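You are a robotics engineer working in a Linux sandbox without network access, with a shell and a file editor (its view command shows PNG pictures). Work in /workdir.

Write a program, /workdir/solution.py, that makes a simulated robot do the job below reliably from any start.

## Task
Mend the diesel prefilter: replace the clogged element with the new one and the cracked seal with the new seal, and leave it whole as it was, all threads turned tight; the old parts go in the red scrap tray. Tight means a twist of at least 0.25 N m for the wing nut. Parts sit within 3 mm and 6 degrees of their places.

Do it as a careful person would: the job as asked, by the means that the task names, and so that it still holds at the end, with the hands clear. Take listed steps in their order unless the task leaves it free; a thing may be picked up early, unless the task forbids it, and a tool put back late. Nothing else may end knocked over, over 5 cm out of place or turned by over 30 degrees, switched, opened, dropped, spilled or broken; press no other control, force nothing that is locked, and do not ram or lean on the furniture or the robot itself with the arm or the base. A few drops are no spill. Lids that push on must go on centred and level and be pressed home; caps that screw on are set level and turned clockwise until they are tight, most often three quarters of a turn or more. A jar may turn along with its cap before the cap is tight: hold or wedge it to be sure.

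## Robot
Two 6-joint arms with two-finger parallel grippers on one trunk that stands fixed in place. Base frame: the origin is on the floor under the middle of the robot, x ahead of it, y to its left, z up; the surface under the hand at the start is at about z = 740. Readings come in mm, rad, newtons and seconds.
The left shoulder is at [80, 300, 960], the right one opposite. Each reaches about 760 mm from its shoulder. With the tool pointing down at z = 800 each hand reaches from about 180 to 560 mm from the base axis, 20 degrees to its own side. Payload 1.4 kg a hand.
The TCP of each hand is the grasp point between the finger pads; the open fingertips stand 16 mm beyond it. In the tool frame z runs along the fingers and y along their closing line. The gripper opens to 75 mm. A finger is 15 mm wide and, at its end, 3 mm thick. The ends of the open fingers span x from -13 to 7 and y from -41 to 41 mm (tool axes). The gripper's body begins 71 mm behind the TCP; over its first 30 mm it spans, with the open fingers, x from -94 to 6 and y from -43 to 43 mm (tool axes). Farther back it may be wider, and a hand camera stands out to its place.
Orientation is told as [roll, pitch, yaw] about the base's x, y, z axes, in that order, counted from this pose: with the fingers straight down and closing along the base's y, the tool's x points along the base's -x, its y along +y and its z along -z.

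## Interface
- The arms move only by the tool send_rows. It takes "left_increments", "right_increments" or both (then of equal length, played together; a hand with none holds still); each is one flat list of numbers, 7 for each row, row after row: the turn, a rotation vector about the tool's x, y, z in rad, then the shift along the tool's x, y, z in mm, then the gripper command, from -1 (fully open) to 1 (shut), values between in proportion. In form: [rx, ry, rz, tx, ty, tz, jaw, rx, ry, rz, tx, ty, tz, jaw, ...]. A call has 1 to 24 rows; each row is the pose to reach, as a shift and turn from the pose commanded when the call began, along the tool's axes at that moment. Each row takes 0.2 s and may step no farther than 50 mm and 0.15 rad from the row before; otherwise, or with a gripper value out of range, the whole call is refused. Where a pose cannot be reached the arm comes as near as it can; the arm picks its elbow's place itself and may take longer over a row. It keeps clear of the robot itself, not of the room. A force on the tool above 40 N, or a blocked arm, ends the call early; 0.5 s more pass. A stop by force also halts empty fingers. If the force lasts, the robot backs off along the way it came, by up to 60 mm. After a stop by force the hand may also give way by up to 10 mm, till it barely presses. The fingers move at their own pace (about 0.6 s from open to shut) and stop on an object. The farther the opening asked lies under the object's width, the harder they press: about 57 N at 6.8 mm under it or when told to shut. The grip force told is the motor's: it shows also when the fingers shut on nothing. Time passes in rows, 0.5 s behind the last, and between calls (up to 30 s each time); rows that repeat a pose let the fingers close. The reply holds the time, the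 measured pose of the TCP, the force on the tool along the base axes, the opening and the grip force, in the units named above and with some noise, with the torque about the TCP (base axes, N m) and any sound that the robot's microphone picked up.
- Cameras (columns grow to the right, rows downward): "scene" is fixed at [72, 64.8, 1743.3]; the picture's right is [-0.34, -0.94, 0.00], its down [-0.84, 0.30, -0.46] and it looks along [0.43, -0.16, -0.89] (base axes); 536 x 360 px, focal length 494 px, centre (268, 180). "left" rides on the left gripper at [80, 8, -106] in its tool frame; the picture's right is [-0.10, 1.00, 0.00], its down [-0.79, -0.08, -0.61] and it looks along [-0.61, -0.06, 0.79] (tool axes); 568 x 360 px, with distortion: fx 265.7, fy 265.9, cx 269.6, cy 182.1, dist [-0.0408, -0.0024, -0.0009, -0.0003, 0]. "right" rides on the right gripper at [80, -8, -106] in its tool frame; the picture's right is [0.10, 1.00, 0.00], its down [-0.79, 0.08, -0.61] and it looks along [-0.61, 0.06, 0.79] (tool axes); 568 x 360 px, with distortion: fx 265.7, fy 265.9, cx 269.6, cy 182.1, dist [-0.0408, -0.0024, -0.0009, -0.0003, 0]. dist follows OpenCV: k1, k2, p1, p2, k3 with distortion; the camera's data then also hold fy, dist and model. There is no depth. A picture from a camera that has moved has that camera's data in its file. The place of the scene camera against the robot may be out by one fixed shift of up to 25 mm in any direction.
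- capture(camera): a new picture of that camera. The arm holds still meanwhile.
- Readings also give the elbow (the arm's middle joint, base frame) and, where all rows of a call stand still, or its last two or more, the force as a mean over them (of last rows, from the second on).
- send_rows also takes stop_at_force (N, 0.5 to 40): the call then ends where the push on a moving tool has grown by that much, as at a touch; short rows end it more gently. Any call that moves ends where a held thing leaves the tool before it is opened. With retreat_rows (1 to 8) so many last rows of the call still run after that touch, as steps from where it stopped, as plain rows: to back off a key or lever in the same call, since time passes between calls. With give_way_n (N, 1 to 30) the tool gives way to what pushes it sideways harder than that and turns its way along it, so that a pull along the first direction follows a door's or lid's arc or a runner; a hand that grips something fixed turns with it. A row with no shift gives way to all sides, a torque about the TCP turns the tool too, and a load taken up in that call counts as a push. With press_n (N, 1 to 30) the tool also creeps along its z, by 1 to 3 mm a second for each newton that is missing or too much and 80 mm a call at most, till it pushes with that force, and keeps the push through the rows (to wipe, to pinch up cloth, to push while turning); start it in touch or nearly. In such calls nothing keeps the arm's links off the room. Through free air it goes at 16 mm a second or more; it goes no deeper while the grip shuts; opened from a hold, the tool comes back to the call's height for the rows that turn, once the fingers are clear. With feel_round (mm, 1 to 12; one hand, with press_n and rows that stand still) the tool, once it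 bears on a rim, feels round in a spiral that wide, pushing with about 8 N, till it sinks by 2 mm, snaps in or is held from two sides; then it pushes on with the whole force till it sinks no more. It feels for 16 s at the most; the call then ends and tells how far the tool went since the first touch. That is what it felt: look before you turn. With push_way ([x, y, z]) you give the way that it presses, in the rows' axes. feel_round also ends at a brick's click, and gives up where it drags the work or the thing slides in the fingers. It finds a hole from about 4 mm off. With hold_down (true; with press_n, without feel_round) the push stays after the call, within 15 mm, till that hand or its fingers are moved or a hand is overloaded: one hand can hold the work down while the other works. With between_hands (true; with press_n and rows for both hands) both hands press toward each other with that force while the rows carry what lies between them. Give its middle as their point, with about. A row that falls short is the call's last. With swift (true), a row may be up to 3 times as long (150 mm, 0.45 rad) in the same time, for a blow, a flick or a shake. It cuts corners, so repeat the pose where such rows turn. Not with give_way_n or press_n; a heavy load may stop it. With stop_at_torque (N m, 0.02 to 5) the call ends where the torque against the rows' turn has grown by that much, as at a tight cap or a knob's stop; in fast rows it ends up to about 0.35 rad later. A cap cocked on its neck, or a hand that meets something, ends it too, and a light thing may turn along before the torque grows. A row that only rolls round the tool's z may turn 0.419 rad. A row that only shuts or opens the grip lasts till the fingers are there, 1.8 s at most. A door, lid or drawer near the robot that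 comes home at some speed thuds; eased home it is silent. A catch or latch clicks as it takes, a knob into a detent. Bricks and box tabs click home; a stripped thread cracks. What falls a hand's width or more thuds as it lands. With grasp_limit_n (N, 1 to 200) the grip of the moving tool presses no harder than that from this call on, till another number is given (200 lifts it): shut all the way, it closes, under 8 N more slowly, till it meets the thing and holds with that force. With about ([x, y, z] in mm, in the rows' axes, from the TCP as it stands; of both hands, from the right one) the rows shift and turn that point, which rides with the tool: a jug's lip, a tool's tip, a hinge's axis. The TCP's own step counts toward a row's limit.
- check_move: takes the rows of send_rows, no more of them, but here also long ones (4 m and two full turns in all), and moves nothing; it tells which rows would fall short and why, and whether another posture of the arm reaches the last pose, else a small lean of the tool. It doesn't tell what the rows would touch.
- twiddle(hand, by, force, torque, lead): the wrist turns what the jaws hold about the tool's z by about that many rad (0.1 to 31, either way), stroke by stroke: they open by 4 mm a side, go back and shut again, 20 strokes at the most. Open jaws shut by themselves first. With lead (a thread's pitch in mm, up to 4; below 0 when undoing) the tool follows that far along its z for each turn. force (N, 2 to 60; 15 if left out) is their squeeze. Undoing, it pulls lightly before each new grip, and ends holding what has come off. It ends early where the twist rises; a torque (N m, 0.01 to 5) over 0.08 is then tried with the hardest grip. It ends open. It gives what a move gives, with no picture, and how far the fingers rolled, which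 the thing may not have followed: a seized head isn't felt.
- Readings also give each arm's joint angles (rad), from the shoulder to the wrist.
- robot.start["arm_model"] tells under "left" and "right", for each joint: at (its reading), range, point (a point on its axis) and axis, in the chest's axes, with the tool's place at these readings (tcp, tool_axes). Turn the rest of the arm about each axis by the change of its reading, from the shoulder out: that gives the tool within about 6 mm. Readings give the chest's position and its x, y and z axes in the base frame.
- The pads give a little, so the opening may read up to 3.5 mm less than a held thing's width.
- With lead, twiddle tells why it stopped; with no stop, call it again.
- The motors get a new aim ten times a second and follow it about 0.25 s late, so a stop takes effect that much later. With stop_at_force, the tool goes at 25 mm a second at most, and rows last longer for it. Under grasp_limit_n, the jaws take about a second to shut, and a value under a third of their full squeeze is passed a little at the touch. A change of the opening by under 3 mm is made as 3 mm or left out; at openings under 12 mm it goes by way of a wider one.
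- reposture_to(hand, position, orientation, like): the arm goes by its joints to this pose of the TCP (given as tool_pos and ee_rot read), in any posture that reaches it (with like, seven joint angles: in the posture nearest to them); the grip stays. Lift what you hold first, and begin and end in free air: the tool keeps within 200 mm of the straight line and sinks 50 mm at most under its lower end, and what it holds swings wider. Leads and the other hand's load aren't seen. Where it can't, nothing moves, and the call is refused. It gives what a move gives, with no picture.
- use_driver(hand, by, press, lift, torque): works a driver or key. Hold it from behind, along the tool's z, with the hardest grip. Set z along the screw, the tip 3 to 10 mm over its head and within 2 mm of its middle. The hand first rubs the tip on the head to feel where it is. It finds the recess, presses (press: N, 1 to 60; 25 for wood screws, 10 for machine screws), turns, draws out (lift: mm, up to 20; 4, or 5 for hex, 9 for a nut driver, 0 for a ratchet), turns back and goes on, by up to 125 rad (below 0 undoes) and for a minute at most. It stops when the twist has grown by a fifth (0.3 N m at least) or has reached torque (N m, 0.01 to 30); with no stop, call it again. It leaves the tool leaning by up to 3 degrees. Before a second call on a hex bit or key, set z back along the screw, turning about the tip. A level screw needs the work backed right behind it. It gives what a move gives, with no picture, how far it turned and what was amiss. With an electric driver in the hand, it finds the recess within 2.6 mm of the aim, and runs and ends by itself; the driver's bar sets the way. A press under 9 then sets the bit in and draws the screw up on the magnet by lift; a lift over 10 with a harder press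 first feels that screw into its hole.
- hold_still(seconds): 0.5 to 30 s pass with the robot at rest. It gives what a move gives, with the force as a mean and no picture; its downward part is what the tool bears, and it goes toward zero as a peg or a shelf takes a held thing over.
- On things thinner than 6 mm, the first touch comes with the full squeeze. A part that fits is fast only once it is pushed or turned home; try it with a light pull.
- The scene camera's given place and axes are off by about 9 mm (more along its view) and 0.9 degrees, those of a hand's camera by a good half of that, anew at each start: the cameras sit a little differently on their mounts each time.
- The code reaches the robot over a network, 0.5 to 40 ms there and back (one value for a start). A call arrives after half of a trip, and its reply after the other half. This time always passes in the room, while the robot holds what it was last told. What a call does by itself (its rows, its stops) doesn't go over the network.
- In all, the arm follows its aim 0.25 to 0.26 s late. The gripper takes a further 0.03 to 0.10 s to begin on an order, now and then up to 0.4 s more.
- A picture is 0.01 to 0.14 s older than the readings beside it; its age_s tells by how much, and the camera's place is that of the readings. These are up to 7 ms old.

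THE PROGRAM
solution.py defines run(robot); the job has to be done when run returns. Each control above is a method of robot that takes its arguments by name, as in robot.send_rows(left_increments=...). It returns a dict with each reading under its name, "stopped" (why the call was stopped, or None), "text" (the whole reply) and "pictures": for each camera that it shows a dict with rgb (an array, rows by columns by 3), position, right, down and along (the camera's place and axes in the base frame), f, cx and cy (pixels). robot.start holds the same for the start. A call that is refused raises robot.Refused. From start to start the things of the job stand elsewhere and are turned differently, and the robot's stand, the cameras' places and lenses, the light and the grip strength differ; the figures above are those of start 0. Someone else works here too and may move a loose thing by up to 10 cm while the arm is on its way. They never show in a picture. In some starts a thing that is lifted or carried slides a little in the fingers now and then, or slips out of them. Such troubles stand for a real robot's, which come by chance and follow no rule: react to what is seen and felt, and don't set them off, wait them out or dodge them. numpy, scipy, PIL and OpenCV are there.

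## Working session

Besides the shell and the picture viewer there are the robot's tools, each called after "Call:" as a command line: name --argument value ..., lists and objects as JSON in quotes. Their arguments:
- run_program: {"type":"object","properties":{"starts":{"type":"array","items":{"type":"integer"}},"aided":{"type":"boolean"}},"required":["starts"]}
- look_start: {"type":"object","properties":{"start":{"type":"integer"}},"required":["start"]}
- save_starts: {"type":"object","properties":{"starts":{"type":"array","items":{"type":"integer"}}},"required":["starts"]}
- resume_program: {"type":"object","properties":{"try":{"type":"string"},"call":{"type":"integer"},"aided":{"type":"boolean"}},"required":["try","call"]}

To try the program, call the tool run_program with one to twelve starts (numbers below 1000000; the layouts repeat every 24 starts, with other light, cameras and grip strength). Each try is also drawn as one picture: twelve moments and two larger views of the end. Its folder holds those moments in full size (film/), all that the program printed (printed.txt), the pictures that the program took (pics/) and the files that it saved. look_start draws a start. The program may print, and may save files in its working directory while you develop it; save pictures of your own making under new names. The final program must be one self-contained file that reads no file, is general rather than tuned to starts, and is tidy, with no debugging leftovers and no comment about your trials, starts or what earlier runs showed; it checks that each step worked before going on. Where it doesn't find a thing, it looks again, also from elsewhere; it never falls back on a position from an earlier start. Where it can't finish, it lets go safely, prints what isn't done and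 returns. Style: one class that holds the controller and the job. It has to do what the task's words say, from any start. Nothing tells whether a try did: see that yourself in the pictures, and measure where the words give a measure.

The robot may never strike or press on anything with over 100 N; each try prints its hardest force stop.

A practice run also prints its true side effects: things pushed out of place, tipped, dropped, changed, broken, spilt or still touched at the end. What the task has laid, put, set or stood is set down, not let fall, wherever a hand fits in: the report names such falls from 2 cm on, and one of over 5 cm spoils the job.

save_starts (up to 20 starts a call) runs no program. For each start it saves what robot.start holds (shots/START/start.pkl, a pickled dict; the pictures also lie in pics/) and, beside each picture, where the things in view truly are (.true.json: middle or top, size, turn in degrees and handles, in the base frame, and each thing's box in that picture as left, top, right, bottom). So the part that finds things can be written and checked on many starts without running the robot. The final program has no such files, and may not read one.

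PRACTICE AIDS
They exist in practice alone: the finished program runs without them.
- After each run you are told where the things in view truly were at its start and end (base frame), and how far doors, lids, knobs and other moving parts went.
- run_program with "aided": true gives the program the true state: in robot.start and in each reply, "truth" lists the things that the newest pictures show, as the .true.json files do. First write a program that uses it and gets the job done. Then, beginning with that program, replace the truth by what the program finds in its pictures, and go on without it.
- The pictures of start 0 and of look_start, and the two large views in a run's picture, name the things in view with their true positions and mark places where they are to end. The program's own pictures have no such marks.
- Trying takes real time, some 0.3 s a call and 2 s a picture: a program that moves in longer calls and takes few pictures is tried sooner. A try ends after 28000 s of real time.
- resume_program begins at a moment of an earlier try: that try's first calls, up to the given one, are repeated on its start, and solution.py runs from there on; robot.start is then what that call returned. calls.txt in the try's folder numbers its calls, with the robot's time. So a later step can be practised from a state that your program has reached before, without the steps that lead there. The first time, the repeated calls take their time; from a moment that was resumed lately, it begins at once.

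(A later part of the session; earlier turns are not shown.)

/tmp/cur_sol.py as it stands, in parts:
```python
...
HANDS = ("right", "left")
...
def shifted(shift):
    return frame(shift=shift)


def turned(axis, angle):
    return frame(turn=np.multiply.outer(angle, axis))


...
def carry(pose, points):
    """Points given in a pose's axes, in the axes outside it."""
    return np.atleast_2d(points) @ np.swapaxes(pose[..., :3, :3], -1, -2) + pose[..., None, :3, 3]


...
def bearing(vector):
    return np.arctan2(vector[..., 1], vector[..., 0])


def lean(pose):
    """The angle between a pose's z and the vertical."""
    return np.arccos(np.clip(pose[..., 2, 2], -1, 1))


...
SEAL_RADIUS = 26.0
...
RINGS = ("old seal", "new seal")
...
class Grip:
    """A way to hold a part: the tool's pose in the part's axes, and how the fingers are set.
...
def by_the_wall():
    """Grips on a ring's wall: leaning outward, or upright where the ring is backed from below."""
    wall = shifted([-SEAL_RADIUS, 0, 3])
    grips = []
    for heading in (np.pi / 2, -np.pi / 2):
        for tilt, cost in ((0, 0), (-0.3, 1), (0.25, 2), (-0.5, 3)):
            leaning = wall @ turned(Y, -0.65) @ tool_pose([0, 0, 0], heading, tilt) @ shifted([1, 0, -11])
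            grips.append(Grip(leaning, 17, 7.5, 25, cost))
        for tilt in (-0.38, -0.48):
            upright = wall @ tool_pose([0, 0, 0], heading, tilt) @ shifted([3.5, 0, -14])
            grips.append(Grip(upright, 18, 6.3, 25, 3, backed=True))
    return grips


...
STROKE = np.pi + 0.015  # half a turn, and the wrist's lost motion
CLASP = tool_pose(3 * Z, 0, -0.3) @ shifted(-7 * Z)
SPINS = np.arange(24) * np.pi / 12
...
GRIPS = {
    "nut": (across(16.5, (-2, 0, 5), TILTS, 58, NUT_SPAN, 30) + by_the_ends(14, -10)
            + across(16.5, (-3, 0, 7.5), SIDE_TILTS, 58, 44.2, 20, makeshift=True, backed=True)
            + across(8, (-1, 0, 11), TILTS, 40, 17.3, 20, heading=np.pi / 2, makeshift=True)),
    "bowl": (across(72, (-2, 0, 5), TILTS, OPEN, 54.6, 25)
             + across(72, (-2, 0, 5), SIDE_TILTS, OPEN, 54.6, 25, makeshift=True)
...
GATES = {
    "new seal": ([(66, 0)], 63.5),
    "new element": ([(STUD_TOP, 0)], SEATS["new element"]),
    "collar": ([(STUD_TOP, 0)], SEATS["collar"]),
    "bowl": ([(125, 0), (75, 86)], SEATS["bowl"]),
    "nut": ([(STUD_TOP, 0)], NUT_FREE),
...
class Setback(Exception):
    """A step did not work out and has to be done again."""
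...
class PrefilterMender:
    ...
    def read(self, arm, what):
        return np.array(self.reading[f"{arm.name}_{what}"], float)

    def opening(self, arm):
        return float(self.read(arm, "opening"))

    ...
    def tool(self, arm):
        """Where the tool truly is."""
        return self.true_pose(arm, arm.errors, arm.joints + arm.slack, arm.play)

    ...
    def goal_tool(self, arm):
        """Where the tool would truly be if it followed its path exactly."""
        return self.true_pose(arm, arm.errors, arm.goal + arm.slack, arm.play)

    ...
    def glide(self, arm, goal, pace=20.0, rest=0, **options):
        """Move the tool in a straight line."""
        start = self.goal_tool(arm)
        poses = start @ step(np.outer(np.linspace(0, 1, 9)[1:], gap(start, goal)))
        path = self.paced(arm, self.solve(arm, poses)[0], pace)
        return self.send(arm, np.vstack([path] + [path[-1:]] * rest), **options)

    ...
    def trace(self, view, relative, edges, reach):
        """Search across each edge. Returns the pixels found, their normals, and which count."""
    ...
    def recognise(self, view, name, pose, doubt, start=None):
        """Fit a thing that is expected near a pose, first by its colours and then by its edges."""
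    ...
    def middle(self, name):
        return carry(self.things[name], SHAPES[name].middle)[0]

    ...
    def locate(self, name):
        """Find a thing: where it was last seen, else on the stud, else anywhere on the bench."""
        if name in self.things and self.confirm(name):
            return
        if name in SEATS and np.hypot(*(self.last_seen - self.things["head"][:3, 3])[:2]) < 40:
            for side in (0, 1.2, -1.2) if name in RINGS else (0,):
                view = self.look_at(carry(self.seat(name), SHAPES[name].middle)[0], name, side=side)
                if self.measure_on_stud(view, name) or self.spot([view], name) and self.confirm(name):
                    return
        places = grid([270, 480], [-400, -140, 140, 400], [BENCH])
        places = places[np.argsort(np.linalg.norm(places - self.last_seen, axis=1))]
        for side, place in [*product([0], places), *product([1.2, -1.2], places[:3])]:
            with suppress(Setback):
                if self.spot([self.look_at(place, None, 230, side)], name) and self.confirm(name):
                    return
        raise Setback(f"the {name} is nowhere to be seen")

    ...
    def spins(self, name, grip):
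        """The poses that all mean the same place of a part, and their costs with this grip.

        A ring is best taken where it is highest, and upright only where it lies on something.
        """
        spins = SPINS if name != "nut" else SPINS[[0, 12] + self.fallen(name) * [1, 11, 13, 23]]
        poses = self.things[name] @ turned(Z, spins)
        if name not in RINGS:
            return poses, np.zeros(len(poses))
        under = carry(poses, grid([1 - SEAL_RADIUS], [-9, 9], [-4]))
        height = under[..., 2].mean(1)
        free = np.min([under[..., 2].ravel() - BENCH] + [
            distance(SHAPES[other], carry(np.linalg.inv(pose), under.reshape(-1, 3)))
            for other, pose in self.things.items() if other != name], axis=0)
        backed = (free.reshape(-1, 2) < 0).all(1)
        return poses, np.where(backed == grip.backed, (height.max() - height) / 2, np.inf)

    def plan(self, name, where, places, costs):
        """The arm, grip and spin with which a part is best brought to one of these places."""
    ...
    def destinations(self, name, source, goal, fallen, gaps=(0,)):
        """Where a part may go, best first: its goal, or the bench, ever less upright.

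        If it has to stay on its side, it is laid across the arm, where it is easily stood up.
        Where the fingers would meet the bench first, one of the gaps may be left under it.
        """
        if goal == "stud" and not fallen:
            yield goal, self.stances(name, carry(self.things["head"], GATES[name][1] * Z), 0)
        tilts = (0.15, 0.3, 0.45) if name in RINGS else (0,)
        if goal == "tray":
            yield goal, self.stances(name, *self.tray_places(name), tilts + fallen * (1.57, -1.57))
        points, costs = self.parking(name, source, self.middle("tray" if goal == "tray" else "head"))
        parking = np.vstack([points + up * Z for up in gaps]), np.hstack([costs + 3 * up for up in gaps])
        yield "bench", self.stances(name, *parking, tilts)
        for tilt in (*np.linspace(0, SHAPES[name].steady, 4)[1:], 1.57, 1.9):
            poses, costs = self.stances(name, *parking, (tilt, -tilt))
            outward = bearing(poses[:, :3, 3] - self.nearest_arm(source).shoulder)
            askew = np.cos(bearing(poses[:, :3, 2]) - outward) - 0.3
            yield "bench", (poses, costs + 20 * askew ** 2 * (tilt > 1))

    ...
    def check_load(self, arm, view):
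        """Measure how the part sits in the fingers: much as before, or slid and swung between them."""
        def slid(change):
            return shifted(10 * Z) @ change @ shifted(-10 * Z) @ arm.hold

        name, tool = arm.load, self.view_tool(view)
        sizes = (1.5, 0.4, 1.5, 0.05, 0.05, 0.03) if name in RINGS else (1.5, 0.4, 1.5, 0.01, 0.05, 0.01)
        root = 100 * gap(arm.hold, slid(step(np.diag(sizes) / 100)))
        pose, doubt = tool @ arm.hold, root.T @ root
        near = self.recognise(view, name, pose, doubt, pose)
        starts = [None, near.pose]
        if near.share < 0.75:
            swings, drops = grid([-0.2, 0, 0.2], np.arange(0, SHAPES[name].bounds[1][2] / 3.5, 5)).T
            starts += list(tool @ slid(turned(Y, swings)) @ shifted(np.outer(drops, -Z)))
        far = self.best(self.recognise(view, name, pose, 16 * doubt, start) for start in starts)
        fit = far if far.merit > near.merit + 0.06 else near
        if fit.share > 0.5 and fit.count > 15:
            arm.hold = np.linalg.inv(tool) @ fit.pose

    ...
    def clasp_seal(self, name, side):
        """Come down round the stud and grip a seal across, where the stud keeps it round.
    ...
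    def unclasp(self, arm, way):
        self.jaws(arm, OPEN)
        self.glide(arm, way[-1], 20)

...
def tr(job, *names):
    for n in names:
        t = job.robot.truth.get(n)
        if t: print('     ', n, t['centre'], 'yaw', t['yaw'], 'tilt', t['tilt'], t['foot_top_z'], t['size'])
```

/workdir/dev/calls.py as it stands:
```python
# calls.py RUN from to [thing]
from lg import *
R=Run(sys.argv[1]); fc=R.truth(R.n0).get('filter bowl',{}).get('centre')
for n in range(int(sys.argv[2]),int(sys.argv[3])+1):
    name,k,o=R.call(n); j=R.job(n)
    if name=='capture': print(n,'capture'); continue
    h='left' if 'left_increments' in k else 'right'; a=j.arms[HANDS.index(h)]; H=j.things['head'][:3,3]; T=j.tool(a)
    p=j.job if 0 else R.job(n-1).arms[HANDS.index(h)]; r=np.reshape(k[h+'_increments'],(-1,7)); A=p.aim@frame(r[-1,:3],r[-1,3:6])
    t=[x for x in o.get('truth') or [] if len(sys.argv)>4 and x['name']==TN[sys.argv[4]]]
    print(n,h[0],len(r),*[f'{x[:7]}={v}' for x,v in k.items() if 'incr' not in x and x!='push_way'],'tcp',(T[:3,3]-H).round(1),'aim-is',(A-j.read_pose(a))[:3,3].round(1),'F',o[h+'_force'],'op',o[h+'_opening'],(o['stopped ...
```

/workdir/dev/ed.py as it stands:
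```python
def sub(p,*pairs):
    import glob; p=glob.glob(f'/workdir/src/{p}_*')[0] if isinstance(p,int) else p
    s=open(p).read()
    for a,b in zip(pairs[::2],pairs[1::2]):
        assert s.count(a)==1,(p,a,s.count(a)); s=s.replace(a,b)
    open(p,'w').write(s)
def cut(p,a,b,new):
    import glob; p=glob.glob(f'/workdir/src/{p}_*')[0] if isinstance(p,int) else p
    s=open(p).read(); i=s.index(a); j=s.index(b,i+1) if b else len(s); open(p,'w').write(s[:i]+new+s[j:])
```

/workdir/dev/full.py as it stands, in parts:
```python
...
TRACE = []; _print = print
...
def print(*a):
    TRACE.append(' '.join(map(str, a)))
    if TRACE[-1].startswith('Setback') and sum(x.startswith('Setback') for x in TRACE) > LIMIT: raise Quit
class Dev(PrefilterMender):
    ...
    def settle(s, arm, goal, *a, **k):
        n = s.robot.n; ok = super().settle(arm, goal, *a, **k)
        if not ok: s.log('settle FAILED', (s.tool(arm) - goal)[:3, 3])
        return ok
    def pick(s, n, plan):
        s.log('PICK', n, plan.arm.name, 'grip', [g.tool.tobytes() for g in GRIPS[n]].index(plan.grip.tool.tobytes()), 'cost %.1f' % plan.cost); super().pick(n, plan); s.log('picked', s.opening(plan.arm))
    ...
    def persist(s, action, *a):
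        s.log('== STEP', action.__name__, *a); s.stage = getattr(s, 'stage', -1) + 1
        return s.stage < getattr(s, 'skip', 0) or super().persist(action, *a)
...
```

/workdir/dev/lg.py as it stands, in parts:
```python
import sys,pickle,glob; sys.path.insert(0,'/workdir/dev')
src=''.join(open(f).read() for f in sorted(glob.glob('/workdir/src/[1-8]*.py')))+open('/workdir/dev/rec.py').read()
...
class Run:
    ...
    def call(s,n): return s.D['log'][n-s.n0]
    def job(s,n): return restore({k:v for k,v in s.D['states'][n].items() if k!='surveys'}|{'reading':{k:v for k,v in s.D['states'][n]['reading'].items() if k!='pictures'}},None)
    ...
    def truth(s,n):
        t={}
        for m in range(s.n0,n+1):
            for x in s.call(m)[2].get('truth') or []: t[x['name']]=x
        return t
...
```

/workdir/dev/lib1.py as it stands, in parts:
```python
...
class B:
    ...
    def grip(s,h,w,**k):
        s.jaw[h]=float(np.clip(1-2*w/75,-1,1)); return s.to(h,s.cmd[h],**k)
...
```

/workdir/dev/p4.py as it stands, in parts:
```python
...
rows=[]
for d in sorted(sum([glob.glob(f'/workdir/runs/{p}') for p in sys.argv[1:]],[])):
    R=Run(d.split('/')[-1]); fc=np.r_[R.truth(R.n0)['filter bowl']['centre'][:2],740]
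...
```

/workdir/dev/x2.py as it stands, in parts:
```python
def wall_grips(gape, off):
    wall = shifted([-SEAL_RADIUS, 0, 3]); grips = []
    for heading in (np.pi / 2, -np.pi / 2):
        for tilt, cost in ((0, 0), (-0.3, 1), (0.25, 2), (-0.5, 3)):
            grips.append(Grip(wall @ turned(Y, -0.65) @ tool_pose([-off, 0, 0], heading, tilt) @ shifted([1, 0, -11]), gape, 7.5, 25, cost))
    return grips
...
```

Call:
resume_program --try "053_start195" --call 231 --aided true

```text
start 195: the program ran to its end; ended at 394 s after 3 calls; force stops 0; side effects: pf seal old is still touched; picture: runs/063_start195/film.png
truly, at the start (base frame, mm): new seal middle [270.0, -262.0, 755.0], turned -112.0 degrees; new element middle [286.0, -176.0, 770.0], turned 70.0 degrees; element collar middle [400.0, -100.0, 872.0], turned -90.0 degrees; filter bowl middle [400.0, -100.0, 842.0], turned -90.0 degrees; wing nut middle [400.0, -100.0, 899.0], turned -90.0 degrees; clogged element middle [400.0, -100.0, 833.0], turned -90.0 degrees; cracked seal middle [400.0, -100.0, 793.0], turned -90.0 degrees; scrap top [400.0, 170.0, 744.0], turned -90.0 degrees; red scrap tray middle [400.0, 170.0, 755.0], turned -90.0 degrees; seal rest middle [270.0, -262.0, 746.0], turned -112.0 degrees; leaflet middle [652.0, -167.0, 873.0], turned -74.0 degrees
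truly, at the end (base frame, mm): new seal middle [270.0, -262.0, 755.0], turned -112.0 degrees; new element middle [286.0, -176.0, 770.0], turned 70.0 degrees; element collar middle [476.0, -287.0, 749.0], turned -85.0 degrees; filter bowl middle [384.0, -416.0, 786.0], turned -130.0 degrees; wing nut middle [388.0, -280.0, 752.0], turned -24.0 degrees; clogged element middle [383.0, 127.0, 774.0], turned -70.0 degrees; cracked seal middle [398.0, -93.0, 898.0], turned -106.0 degrees; leaflet middle [652.0, -167.0, 873.0], turned -74.0 degrees; seal rest middle [270.0, -262.0, 746.0], turned -112.0 degrees; red scrap tray middle [400.0, 170.0, 755.0], turned -90.0 degrees
0 0 0.35 | up -0.8 in -1.5 7.4 (array([58., 69.]), 4) 
25 10 0.35 | up 23.6 in 8.4 5.6 (array([48., 98.]), 36) 
115 0 0 | up 116.9 in -0.9 5.6 (array([126., 191.]), 55)
```

Call:
resume_program --try "052_start193" --call 223 --aided true

```text
start 193: the program ran to its end; ended at 393 s after 3 calls; force stops 0; side effects: pf seal old is still touched; picture: runs/064_start193/film.png
truly, at the start (base frame, mm): new seal middle [419.0, -300.0, 755.0], turned -125.0 degrees; new element middle [442.0, -158.0, 770.0], turned 75.0 degrees; filter bowl middle [400.0, -50.0, 842.0], turned -90.0 degrees; wing nut middle [400.0, -50.0, 899.0], turned -90.0 degrees; clogged element middle [400.0, -50.0, 833.0], turned -90.0 degrees; cracked seal middle [400.0, -50.0, 793.0], turned -90.0 degrees; scrap top [400.0, 220.0, 744.0], turned -90.0 degrees; seal rest middle [419.0, -300.0, 746.0], turned -125.0 degrees; red scrap tray middle [400.0, 220.0, 755.0], turned -90.0 degrees; leaflet middle [666.0, -55.0, 873.0], turned -91.0 degrees
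truly, at the end (base frame, mm): new seal middle [419.0, -300.0, 755.0], turned -125.0 degrees; new element middle [442.0, -158.0, 770.0], turned 75.0 degrees; element collar middle [257.0, 90.0, 749.0], turned -48.0 degrees; filter bowl middle [235.0, -91.0, 786.0], turned 75.0 degrees; wing nut middle [361.0, -231.0, 752.0], turned -138.0 degrees; clogged element middle [401.0, 269.0, 774.0], turned 162.0 degrees; cracked seal middle [395.0, -56.0, 897.0], turned -77.0 degrees; scrap top [400.0, 220.0, 744.0], turned -90.0 degrees; seal rest middle [419.0, -300.0, 746.0], turned -125.0 degrees; leaflet middle [666.0, -55.0, 873.0], turned -91.0 degrees; red scrap tray middle [400.0, 220.0, 755.0], turned -90.0 degrees
0 0 0.35 | up -1.7 in -0.6 7.8 (array([58., 68.]), 3) 
25 10 0.35 | up 25.9 in 10.5 5.5 (array([53., 98.]), 31) 
115 0 0 | up 114.3 in -0.2 5.5 (array([125., 189.]), 50)
```

```bash
cd /workdir; sed -n 60,76p runs/060_start216/trace.txt | cut -c1-170; echo; sed -n 60,100p runs/060_start189/trace.txt | cut -c1-170; echo; sed -n 64,74p runs/060_start203/trace.txt | cut -c1-170;  sed -n 104,110p runs/060_start203/trace.txt | cut -c1-170; echo; sed -n 60,72p runs/060_start195/trace.txt | cut -c1-170
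```

```text
248 t410 head left True shift 1.7
253 t418 picked 7.8
253 t418 == STEP transfer old seal stud
256 t420 load old seal [0.47 0.83 39] change 3.5 1 open 7.8 at [  2.4   3.4 175.1] lean 1 err [-2.6  3.4 -0.9] tilt 3
261 t424 head left True shift 2.7
261 t424 load old seal [0.42 0.95 39] change 0.2 0 open 7.8 at [-2.6 -3.4 79.6] lean 0 err [-0.6  1.6  0.1] tilt 2
268 t430 let go old seal off [ 0.1 -0.4 -1. ] F [ 1.1  1.1 -0.7]
274 t438 head left True shift 2.1
274 t438 onstud old seal True [0.49 0.78 38] at [ 1.5 -0.2 60.9] lean 12 err [ 0.5 -0.2  0.4] tilt 13
274 t438 PICK old seal left grip 1 cost 5.2
277 t444 head left True shift 1.6
282 t450 settle FAILED [-0.16  0.53 -1.86]
284 t454 picked 5.3
287 t456 load old seal [0.05 0.92 22] change 20.2 48 open 5.3 at [-11.1  11.  158.1] lean 48 err [-6.1 10.   9.6] tilt 51
Setback: the old seal cannot be put down as it is held
Setback: the old seal cannot be put down as it is held
Setback: the old seal cannot be put down as it is held

269 t434 == STEP transfer old seal stud
272 t436 load old seal [0.52 0.96 46] change 3.8 1 open 7.8 at [ -0.1  -2.9 174.9] lean 1 err [0.9 0.1 0.4] tilt 1
276 t440 load old seal [0.42 0.88 37] change 0.2 0 open 7.8 at [-1.8  0.3 74.3] lean 0 err [1.2 0.3 0.3] tilt 1
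280 t444 settle FAILED [-0.72 -0.17  0.79]
282 t446 let go old seal off [-0.1 -0.1  0.9] F [ 0.2  0.2 -2.2]
288 t453 onstud old seal True [0.84 0.68 44] at [-0.3 -0.  63.2] lean 4 err [ 0.7 -0.   0.2] tilt 5
299 t472 onstud old seal True [0.84 0.67 42] at [ 0.2 -0.1 64.2] lean 3 err [ 0.2 -0.1  1.2] tilt 3
299 t472 PICK old seal right grip 4 cost 7.5
309 t488 !! stopped in row 5 (right hand): the held thing left the tool; the commanded pose  @ pick/pick/glide
309 t488 == STEP transfer old seal stud
312 t493 onstud old seal True [0.38 0.60 26] at [ 5.2  7.3 60.3] lean 34 err [0.2 0.3 0.3] tilt 33
312 t493 PICK old seal right grip 0 cost 7.4
Setback: something is in the hand's way
323 t511 onstud old seal True [0.38 0.93 37] at [ 5.6  6.9 60.4] lean 32 err [ 0.6 -0.1  0.4] tilt 33
323 t511 PICK old seal right grip 0 cost 8.2
Setback: something is in the hand's way
334 t527 onstud old seal True [0.42 0.66 29] at [ 5.3  7.4 60.5] lean 33 err [0.3 0.4 0.5] tilt 33
334 t527 PICK old seal right grip 2 cost 9.7
Setback: something is in the hand's way
345 t543 onstud old seal True [0.43 0.64 27] at [ 5.5  7.4 60.3] lean 33 err [0.5 0.4 0.3] tilt 33
345 t543 PICK old seal right grip 0 cost 10.0
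Setback: something is in the hand's way
356 t560 onstud old seal True [0.46 0.67 32] at [ 5.7  7.5 60.4] lean 33 err [0.7 0.5 0.4] tilt 33
356 t560 PICK old seal left grip 8 cost 11.8
360 t571 head left False shift 0.0
368 t578 settle FAILED [ 0.35 -0.54  2.06]
370 t583 picked 7.6
373 t587 load old seal [0.62 0.86 43] change 2.5 5 open 7.6 at [ -0.5   0.1 175.3] lean 6 err [ 0.5 -0.9  0.3] tilt 5
376 t590 load old seal [0.57 0.92 46] change 0.1 0 open 7.6 at [ -1.6   0.2 177.5] lean 0 err [-0.6 -0.8  0.5] tilt 0
379 t593 load old seal [0.39 0.88 37] change 0.1 0 open 7.6 at [ 1.1  0.1 75.2] lean 0 err [0.1 0.1 0.7] tilt 0
382 t596 let go old seal off [ 0.4 -0.2  1.6] F [ 1.8 -1.3 -1.7]
388 t604 onstud old seal True [0.82 0.63 39] at [-0.  -0.2 65. ] lean 1 err [-0.  -0.2  1. ] tilt 0
401 t630 onstud old seal True [0.78 0.70 42] at [ 0.3  0.5 62.7] lean 6 err [0.3 0.5 0.7] tilt 6
401 t630 PICK old seal right grip 4 cost 8.2
410 t646 !! stopped in row 6 (right hand): the held thing left the tool; the commanded pose  @ pick/pick/glide
410 t646 == STEP transfer old seal stud
413 t650 onstud old seal True [0.35 0.62 29] at [ 1.9  9.1 60.3] lean 35 err [-0.1  0.1  0.8] tilt 34
413 t650 PICK old seal right grip 0 cost 5.8
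Setback: something is in the hand's way
424 t669 onstud old seal True [0.47 0.67 32] at [ 1.7  8.9 60.6] lean 35 err [-0.3 -0.1  1.1] tilt 34
424 t669 PICK old seal right grip 0 cost 6.5

282 t443 let go old seal off [-0.4 -0.3  0.1] F [-2.6 -0.3  2.3]
288 t451 onstud old seal True [0.83 0.68 44] at [ 0.  -0.3 63.7] lean 2 err [ 1.   0.7 -0.3] tilt 2
301 t466 settle FAILED [-0.81 -0.68 -0.15]
306 t473 onstud old seal True [0.81 0.72 46] at [ 0.5 -0.7 62.9] lean 6 err [0.5 0.3 0.9] tilt 6
306 t473 PICK old seal right grip 0 cost 8.0
314 t487 !! stopped in row 5 (right hand): the held thing left the tool; the commanded pose  @ pick/pick/glide
314 t487 == STEP transfer old seal stud
317 t493 onstud old seal True [0.26 0.56 22] at [11.1  1.5 59.1] lean 39 err [ 1.1 -0.5  0.1] tilt 39
Setback: no hand can get at the old seal
320 t498 onstud old seal True [0.40 0.59 26] at [10.7  1.5 59. ] lean 39 err [ 0.7 -0.5  0. ] tilt 39
Setback: no hand can get at the old seal
433 t669 !! stopped in row 5 (right hand): the held thing left the tool; the commanded pose  @ pick/pick/glide
433 t669 == STEP transfer old seal stud
436 t675 onstud old seal False [0.35 0.50 20] at [ 0.  0. 53.] lean 0 err [-10.  -3.  -6.] tilt 39
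436 t675 spot old seal False 
439 t680 onstud old seal True [0.41 0.73 30] at [10.1  2.7 59.6] lean 39 err [ 0.1 -0.3  0.6] tilt 39
Setback: no hand can get at the old seal
442 t685 onstud old seal True [0.29 0.57 23] at [10.8  2.5 58.8] lean 39 err [ 0.8 -0.5 -0.2] tilt 39

295 t488 onstud old seal True [0.80 0.75 49] at [ 0.2  0.1 64.7] lean 3 err [0.2 0.1 1.2] tilt 2
295 t488 PICK old seal left grip 4 cost 7.4
305 t510 picked 5.3
305 t510 == STEP transfer old seal stud
308 t512 load old seal [0.19 0.80 24] change 20.4 51 open 5.3 at [-12.4  12.3 167.9] lean 51 err [-7.4  8.3 14.9] tilt 48
309 t515 !! stopped in row 4 (left hand): the held thing left the tool; the commanded pose i @ bring_over/travel/follow_route
Setback: the old seal has slipped out of the fingers
312 t518 spot old seal False 
315 t521 spot old seal False 
318 t524 spot old seal False 
321 t528 spot old seal False 
325 t533 spot old seal False 
328 t536 spot old seal False 
```

```bash
cd /workdir; grep -n -B1 -A24 "^def gripper_b\|^def gripper_p\|^def finger" src/25_parts.py | head -70; cd dev; python3 calls.py 060_start189 313 321 'cracked seal' | cut -c1-200; cat > /tmp/a.py <<'E'
import sys; sys.path.insert(0,'/workdir/dev')
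from lg import *
for run in ('060_start189','060_start193','060_start206','052_start192'):
    R=Run(run); tr=open(glob.glob(f'/workdir/runs/{run}/trace.txt')[0]).read().split('\n')
    for i,l in enumerate(tr):
        if "hand's way" in l:
            k=[x for x in tr[:i] if 'PICK' in x][-1]; n=int(k.split()[0]); h=k.split()[-5]
            best=None
            for m in range(n+1,n+9):
                j=R.job(m); a=j.arms[HANDS.index(h)]; T=j.tool(a); G=j.goal_tool(a)
                if best is None or T[2,3]<best[0]: best=T[2,3],m,j,a,T,G
            _,m,j,a,T,G=best; top=carry(j.things['head'],161*Z)
            print(run[-3:],m,k.split()[-5:],'stud in tool',carry(np.linalg.inv(T),top).round(0),'goal',carry(np.linalg.inv(G),top).round(0),'z',(T[2,3]-740).round(0),'open',j.opening(a),(R.call(m)[2]['stopped'] or '')[:60],j.read(a,'force'))
E
python3 /tmp/a.py
```

```text
10-
11:def finger_edges(opening):
12-    edges = []
13-    for side in (1, -1):
14-        outline = (FINGER_OUTLINE + Y * opening / 2) * (1, side, 1)
15-        edges += [line(a, b, 4, side * BRIGHTER) for a, b in zip(outline, outline[1:])]
16-    return np.concatenate(edges)
17-
18-
19:def gripper_balls(opening):
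20-    """Balls (x, y, z, radius) in the tool's axes that stand for fingers, rail, camera and wrist.
21-
22-    The first is the wrist's motor, which does not turn with the tool and is placed later.
23-    The radii at the fingertips are negative, since they may touch lightly.
24-    """
25-    front, back = FINGER_OUTLINE[:5], FINGER_OUTLINE[:6:-1]
26-    finger = []
27-    for z in (16, 12, 7, 1, -6, -14, -22, -30, -38, -46):
28-        last, first = np.interp(z, front[:, 2], front[:, 0]), np.interp(z, back[:, 2], back[:, 0])
29-        first -= max(0, back[0, 2] - z)
30-        thickness = np.interp(z, front[:, 2], front[:, 1])
31-        for share in np.linspace(0, 1, int((last - first) / 11) + 2):
32-            x = first + share * (last - first)
33-            finger += [(x, opening / 2, z), (x, opening / 2 + thickness * (0.5 + share / 2), z)]
34-    half = max(58, opening / 2 + 31)
35-    points = np.r_[finger, np.multiply(finger, (1, -1, 1)),
36-                   grid([-94, 7], np.linspace(-half, half, 13), [-55, -72, -90]),
37-                   grid(np.linspace(-83, -4, 7), [-half, half], [-55, -72, -90])]
38-    return np.r_[[(-45, 0, -165, 42)], np.c_[points, np.interp(points[:, 2], (0, 12), (0, -2))],
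39-                 grid(np.linspace(-87, 0, 8), np.linspace(7 - half, half - 7, 10), [-62], [7]),
40-                 grid([-45], [0], [-110, -140], [32]), grid([-45], [0], [-180, -220], [45]),
41-                 grid([5, 25, 45, 65], [-10, 10], [-123], [7]), grid([85], [-14, 14], [-120], [20])]
42-
43-
189 316 ['right', 'grip', '0', 'cost', '7.4'] stud in tool [[ 21. -24.  -7.]] goal [[ 38. -33. -50.]] z 139.0 open 17.0  [-2.4  9.  16.1]
189 327 ['right', 'grip', '0', 'cost', '8.2'] stud in tool [[ 19. -23.  -7.]] goal [[ 35. -34. -51.]] z 141.0 open 16.8  [-4.4  5.3 14.5]
189 338 ['right', 'grip', '2', 'cost', '9.7'] stud in tool [[ 13. -23. -10.]] goal [[ 22. -33. -58.]] z 143.0 open 16.6  [-4.6  4.4 19.3]
189 349 ['right', 'grip', '0', 'cost', '10.0'] stud in tool [[ 19. -22.  -6.]] goal [[ 38. -34. -51.]] z 141.0 open 16.8  [-3.2  8.9 14.1]
189 417 ['right', 'grip', '0', 'cost', '5.8'] stud in tool [[ 20. -23.  -7.]] goal [[ 39. -31. -50.]] z 140.0 open 16.1  [-9.9 -0.1 16.3]
193 322 ['right', 'grip', '6', 'cost', '6.4'] stud in tool [[21. 21. -8.]] goal [[ 40.  29. -50.]] z 140.0 open 16.8  [ 0.3 -6.8 15.5]
193 333 ['right', 'grip', '6', 'cost', '6.9'] stud in tool [[21. 21. -7.]] goal [[ 40.  29. -50.]] z 140.0 open 16.8  [-0.9 -6.7 15.4]
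193 344 ['right', 'grip', '6', 'cost', '8.7'] stud in tool [[21. 21. -7.]] goal [[ 40.  29. -50.]] z 140.0 open 16.4  [ 2.9 -6.3 16. ]
193 355 ['right', 'grip', '6', 'cost', '9.4'] stud in tool [[19. 21. -8.]] goal [[ 38.  28. -50.]] z 141.0 open 16.4  [ 0.2 -6.2 15.3]
193 366 ['right', 'grip', '6', 'cost', '7.3'] stud in tool [[21. 20. -7.]] goal [[ 41.  29. -50.]] z 140.0 open 16.4  [ 2.2 -7.4 16.5]
206 468 ['right', 'grip', '6', 'cost', '7.6'] stud in tool [[25. 16. -7.]] goal [[ 46.  21. -50.]] z 140.0 open 18.3  [ -0.7 -11.1  15.4]
192 242 ['right', 'grip', '5', 'cost', '13.8'] stud in tool [[19. 24. -9.]] goal [[ 35.  35. -50.]] z 139.0 open 16.5  [-8.7 -8.8 16.9]
192 257 ['right', 'grip', '2', 'cost', '14.1'] stud in tool [[-28. -18.  -3.]] goal [[-57. -28. -36.]] z 136.0 open 16.2  [-5.9 -7.8 18.2]
192 273 ['right', 'grip', '5', 'cost', '16.1'] stud in tool [[ 35.  19. -30.]] goal [[ 35.  19. -30.]] z 116.0 open 16.5 stopped in row 8 (right hand): the force on the tool passed  [-0.2 -0.9  0.5]Traceback (most recent call last):
  File "/workdir/dev/calls.py", line 9, in <module>
    t=[x for x in o.get('truth') or [] if len(sys.argv)>4 and x['name']==TN[sys.argv[4]]]
                                                                         ~~^^^^^^^^^^^^^
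KeyError: 'cracked seal'
```

```bash
cd /workdir/dev; python3 calls.py 060_start189 313 320 'old seal' | cut -c1-200; cat > /tmp/a.py <<'E'
import sys; sys.path.insert(0,'/workdir/dev')
from lg import *
R=Run('060_start189')
for m in (314,315,316,317,318):
    j=R.job(m); a=j.arms[1]; print(m,R.call(m)[0],a.joints,a.goal,a.trimmed, len(R.call(m)[1].get('right_increments',[]))//7)
print(a.limits); print(R.call(316)[2]['text'][:1500]); print({k:(v[:3,3]).round(0) for k,v in j.things.items()})
j=R.job(316); print(j.tool(j.arms[1]))
E
python3 /tmp/a.py
```

```text
313 r 14 tcp [-21.    7.5 199.1] aim-is [-1.1  1.1 -2.1] F [-2.1, -2.9, 0.5] op 17.2  | [ 5.  7. 60.] t33
314 r 1 tcp [-20.8   7.6 199.1] aim-is [-1.3  1.  -2.2] F [-1.6, -1.8, -0.9] op 17.2  | [ 5.  7. 60.] t33
315 capture
316 r 7 tcp [-22.9   6.4 138.9] aim-is [ -3.1   1.2 -48.8] F [-2.4, 9.0, 16.1] op 17.0  | [ 5.  7. 60.] t33
317 r 6 tcp [-21.6   8.7 198.3] aim-is [-0.1  0.1  1.8] F [-6.9, -8.8, -3.1] op 17.2  | [ 5.  7. 60.] t33
318 r 2 tcp [-21.2   9.5 199.4] aim-is [-0.5 -0.8  0.5] F [-0.9, -0.6, -0.7] op 17.2  | [ 5.  7. 60.] t33
319 r 2 tcp [-23.3   8.2 216.9] aim-is [-0.5 -0.5  2.4] F [0.8, -0.6, -0.2] op 17.2  | [ 5.  7. 60.] t33
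320 r 1 tcp [-23.4   9.5 199.1] aim-is [ 0.8 -0.8 -5.3] F [-0.1, 2.0, 1.9] op 17.2  | [ 5.  7. 60.] t33
314 send_rows [ 0.55 -0.03  1.53  1.46  0.07  0.24] [ 0.56 -0.02  1.52  1.46  0.07  0.25] [0. 0. 0. 0. 0. 0.] 1
315 capture [ 0.55 -0.03  1.53  1.46  0.07  0.24] [ 0.56 -0.02  1.52  1.46  0.07  0.25] [0. 0. 0. 0. 0. 0.] 0
316 send_rows [ 0.55 -0.03  1.53  1.46  0.07  0.24] [ 0.56 -0.02  1.52  1.46  0.07  0.25] [0. 0. 0. 0. 0. 0.] 7
317 send_rows [ 0.55 -0.03  1.53  1.46  0.07  0.24] [ 0.56 -0.02  1.52  1.46  0.07  0.25] [0. 0. 0. 0. 0. 0.] 6
318 send_rows [ 0.55 -0.03  1.53  1.46  0.07  0.24] [ 0.56 -0.02  1.52  1.46  0.07  0.25] [0. 0. 0. 0. 0. 0.] 2
[[-3.02 -1.54 -0.2  -1.3  -1.54 -2.06]
 [ 2.58  2.06  2.81  1.78  1.54  2.06]]
clock: 501.2
left_tool_pos: [287.0, 439.4, 999.7]
left_ee_rot: [-0.018, -0.201, 0.309]
left_force: [1.0, -0.8, -0.3]
left_wrist_torque: [-0.01, -0.01, -0.02]
left_opening: 74.5
left_finger_force: 0.0
left_joint angles: [-0.553, -0.033, 0.0, 1.765, 1.22, 1.504, -0.239]
left_elbow: [70.0, 306.2, 1224.0]
right_tool_pos: [424.2, -30.8, 879.5]
right_ee_rot: [-0.318, 0.471, 1.805]
right_force: [-2.4, 9.0, 16.1]
right_wrist_torque: [-0.21, -0.05, -0.04]
right_opening: 17.0
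right_finger_force: 0.1
right_joint angles: [0.902, 0.866, 0.0, 1.171, 1.129, 2.131, -0.972]
right_elbow: [197.1, -125.7, 1130.8]
right joints allow a turn about the tool's z of: [3.142, -1.047]
chest position: [-0.2, 0.1, 960.1]
chest axes: [[1.0, 0.0, 0.0004], [0.0, 1.0, -0.0001], [-0.0004, 0.0001, 1.0]]
{'head': array([452., -49., 740.]), 'leaflet': array([673.,  -0., 743.]), 'tray': array([441., 222., 742.]), 'new element': array([ 527., -100.,  739.]), 'new seal': array([ 330., -185.,  751.]), 'nut': array([299., -59., 740.]), 'bowl': array([ 466., -258.,  740.]), 'collar': array([287.,  17., 740.]), 'old element': array([441., 267., 744.]), 'old seal': array([456., -43., 798.])}
[[  -0.93   -0.3     0.19  269.75]
 [  -0.29    0.95    0.06  436.19]
 [  -0.2     0.     -0.98 1001.03]
 [   0.      0.      0.      1.  ]]
```

```bash
cd /workdir/dev
cat > /tmp/e.py <<'E'
import sys; sys.path.insert(0,'/workdir/dev')
from ed import *
sub(27,'''    wall = shifted([-SEAL_RADIUS, 0, 3])
    grips = []''','''    grips = []''',
'''leaning = wall @''','''leaning = WALL @''','''upright = wall @''','''upright = WALL @''',
'''CLASP = tool_pose''','''WALL = shifted([-SEAL_RADIUS, 0, 3])
CLASP = tool_pose''')
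sub(60,'''        far = self.best(self.recognise(view, name, pose, 16 * doubt, start) for start in starts)
''','''        fits = [self.recognise(view, name, pose, 16 * doubt, start) for start in starts]
        if name in RINGS and not arm.grip.backed:
            rolled = pose @ WALL @ turned(Y, np.arange(-0.75, 1.2, 0.15)) @ np.linalg.inv(WALL)
            fits += [self.recognise(view, name, pose, doubt, pose) for pose in rolled]
        far = self.best(fits)
''')
sub(45,'''[:2]) < 40:''','''[:2]) < 40 * (1 + self.setbacks):''')
sub(50,'''(0.15, 0.3, 0.45) if name in RINGS''','''(0.15, 0.3, 0.45, 0.8) if name in RINGS''',
'''        return poses, np.where(backed == grip.backed, (height.max() - height) / 2, np.inf)''',
'''        off_stud = np.hypot(*(poses @ WALL - self.things["head"])[:, :2, 3].T) > 20
        return poses, np.where((backed == grip.backed) & off_stud, (height.max() - height) / 2, np.inf)''')
E
python3 /tmp/e.py; cat > p5.py <<'E'
# plans for askew rings
from lg import *
import re
for run in sorted(sum([glob.glob(f'/workdir/runs/{p}') for p in sys.argv[1:]],[])):
    R=None; last=None
    for l in open(run+'/trace.txt'):
        m=re.match(r'(\d+) \S+ onstud (\w+ seal) True.* lean (\d+) .*tilt (\d+)',l)
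        if m and int(m[3])>18 and m[4]!=last:
            R=R or Run(run.split('/')[-1]); j=R.job(int(m[1])); j.setbacks=1; n=m[2]; last=m[4]
            p=next(filter(None,(j.plan(n,w,*st) for w,st in j.destinations(n,j.middle(n),'tray',False))),None)
            s=f"{run[-3:]}/{m[1]} lean {m[3]} way {np.degrees(bearing(j.things[n][:3,2])):.0f}"
            if p:
                w=(p.start@WALL-j.things['head'])[:3,3]; s+=f" {p.arm.name} grip {[g is p.grip for g in GRIPS[n]].index(True)} cost {p.cost:.1f} r {np.hypot(*w[:2]):.0f} z {w[2]:.0f} toollean {180-np.degrees(lean(p.start@p.grip.tool)):.0f}"
            print(s)
E
python3 p5.py '060_*' '05[234]_*'
```

```text
192/237 lean 32 way -31 right grip 2 cost 14.2 r 22 z 69 toollean 46
193/231 lean 24 way 61 right grip 0 cost 9.3 r 21 z 69 toollean 26
192/283 lean 38 way -74 right grip 2 cost 13.9 r 23 z 69 toollean 49
192/316 lean 39 way -78 right grip 2 cost 13.6 r 23 z 69 toollean 50
195/238 lean 33 way -65 right grip 2 cost 20.8 r 23 z 67 toollean 47
189/312 lean 34 way 55 right grip 2 cost 14.1 r 23 z 68 toollean 23
189/413 lean 35 way 81 right grip 0 cost 13.2 r 23 z 68 toollean 34
189/475 lean 39 way 57 left grip 8 cost 16.8 r 22 z 68 toollean 49
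192/242 lean 21 way -38 right grip 6 cost 13.8 r 25 z 66 toollean 32Traceback (most recent call last):
  File "/workdir/dev/p5.py", line 10, in <module>
    p=next(filter(None,(j.plan(n,w,*st) for w,st in j.destinations(n,j.middle(n),'tray',False))),None)
  File "/workdir/dev/p5.py", line 10, in <genexpr>
    p=next(filter(None,(j.plan(n,w,*st) for w,st in j.destinations(n,j.middle(n),'tray',False))),None)
                                                    ~~~~~~~~~~~~~~^^^^^^^^^^^^^^^^^^^^^^^^^^^^
  File "/tmp/cur_sol.py", line 1508, in destinations
    points, costs = self.parking(name, source, self.middle("tray" if goal == "tray" else "head"))
                    ~~~~~~~~~~~~^^^^^^^^^^^^^^^^^^^^^^^^^^^^^^^^^^^^^^^^^^^^^^^^^^^^^^^^^^^^^^^^^
  File "/tmp/cur_sol.py", line 1477, in parking
    bare = np.max([self.likeness(view, BARE_BENCH, shifted(points)) for view in self.surveys], axis=0)
                                                                                ^^^^^^^^^^^^
AttributeError: 'PrefilterMender' object has no attribute 'surveys'. Did you mean: 'survey'?
```

```bash
cd /workdir/dev; cat > /tmp/e.py <<'E'
import sys; sys.path.insert(0,'/workdir/dev')
from ed import *
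sub(27,'''((0, 0), (-0.3, 1), (0.25, 2), (-0.5, 3)):''','''((0, 0), (-0.3, 1), (0.25, 2), (-0.5, 3), (0.5, 3), (-0.75, 5), (0.75, 5)):''')
sub('/workdir/dev/p5.py',"p=next(filter(None,(j.plan(n,w,*st) for w,st in j.destinations(n,j.middle(n),'tray',False))),None)","w,st=next(j.destinations(n,j.middle(n),'tray',False)); p=j.plan(n,w,*st)")
E
python3 /tmp/e.py; python3 p5.py '060_*' '05[234]_*'
```

```text
192/237 lean 32 way -31 right grip 2 cost 14.2 r 22 z 69 toollean 46
193/231 lean 24 way 61 right grip 0 cost 9.3 r 21 z 69 toollean 26
192/283 lean 38 way -74 right grip 2 cost 13.9 r 23 z 69 toollean 49
192/316 lean 39 way -78 right grip 2 cost 13.6 r 23 z 69 toollean 50
195/238 lean 33 way -65 right grip 2 cost 20.8 r 23 z 67 toollean 47
189/312 lean 34 way 55 right grip 2 cost 14.1 r 23 z 68 toollean 23
189/413 lean 35 way 81 right grip 0 cost 13.2 r 23 z 68 toollean 34
189/475 lean 39 way 57 right grip 4 cost 16.8 r 22 z 68 toollean 14
192/242 lean 21 way -38 right grip 4 cost 13.3 r 23 z 68 toollean 48
192/304 lean 46 way -56
193/267 lean 40 way -18 right grip 9 cost 8.8 r 20 z 72 toollean 28
193/318 lean 36 way 16 left grip 0 cost 12.7 r 23 z 67 toollean 35
195/228 lean 22 way -61 right grip 4 cost 13.7 r 21 z 69 toollean 49
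203/317 lean 39 way 14 right grip 13 cost 16.4 r 23 z 67 toollean 14
203/386 lean 32 way -76 right grip 2 cost 16.9 r 22 z 67 toollean 46
203/439 lean 39 way 17 right grip 13 cost 16.9 r 22 z 68 toollean 14
206/308 lean 32 way -30 left grip 2 cost 13.7 r 20 z 70 toollean 15
206/463 lean 41 way -19 left grip 4 cost 17.5 r 22 z 66 toollean 13
215/350 lean 32 way 12 right grip 9 cost 12.3 r 23 z 68 toollean 34
```

```bash
cd /workdir/dev; cat > x2.py <<'E'
def wall_grips(ln):
    return [Grip(WALL @ turned(Y, 0.65 - ln) @ np.linalg.inv(WALL) @ g.tool, g.gape, g.width, g.force, g.cost) for g in by_the_wall() if not g.backed]
GATES['old seal'] = GATES['new seal']; LIMIT = 14
class X2(Dev):
    def mend(s):
        for st in [(s.survey,), (s.take_off_nut,), (s.transfer, 'bowl', 'bench'), (s.transfer, 'collar', 'bench'), (s.transfer, 'old element', 'tray'), (s.unseat_old_seal,)]: s.persist(*st)
        out = []; n = 'old seal'; rng = np.random.default_rng(int(s.reading['clock'] * 10))
        try:
            for i in range(9):
                v = 'BCD'[i % 3]; GRIPS[n] = wall_grips({'B': .4, 'C': .49, 'D': .57}[v]); s.setbacks = 0
                plan = next(filter(None, (s.plan(n, w, *st) for w, st in s.destinations(n, s.middle(n), 'tray', False))), None)
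                t0 = s.robot.truth['cracked seal']; tag = f"{v}{t0['tilt']}>"
                try:
                    if not plan: raise Setback('no plan')
                    s.pick(n, plan); t = s.robot.truth['cracked seal']; out.append(tag + f"{t['tilt']}/{s.opening(plan.arm)}")
                except Setback as e: out.append(tag + str(e)[-26:].replace(' ', '_')[:10])
                GRIPS[n] = wall_grips(.5) + [g for g in by_the_wall() if g.backed]
                if i == 8: break
                s.persist(s.transfer, n, 'stud')
                arm, way = s.clasp_seal(n, 1); s.glide(arm, shifted(22 * Z) @ way[0], 12); a = rng.random() * 7
                s.settle(arm, shifted(14.5 * Z + (i > 4) * np.array([7 * np.cos(a), 7 * np.sin(a), 8])) @ way[0], 0.8, 7 * Z, 1.5); s.unclasp(arm, way); s.locate(n)
        finally: _print(*out); TRACE.append(' '.join(out))
Dev = X2
E
./mk full.py x2.py
```

```text
(no output)
```

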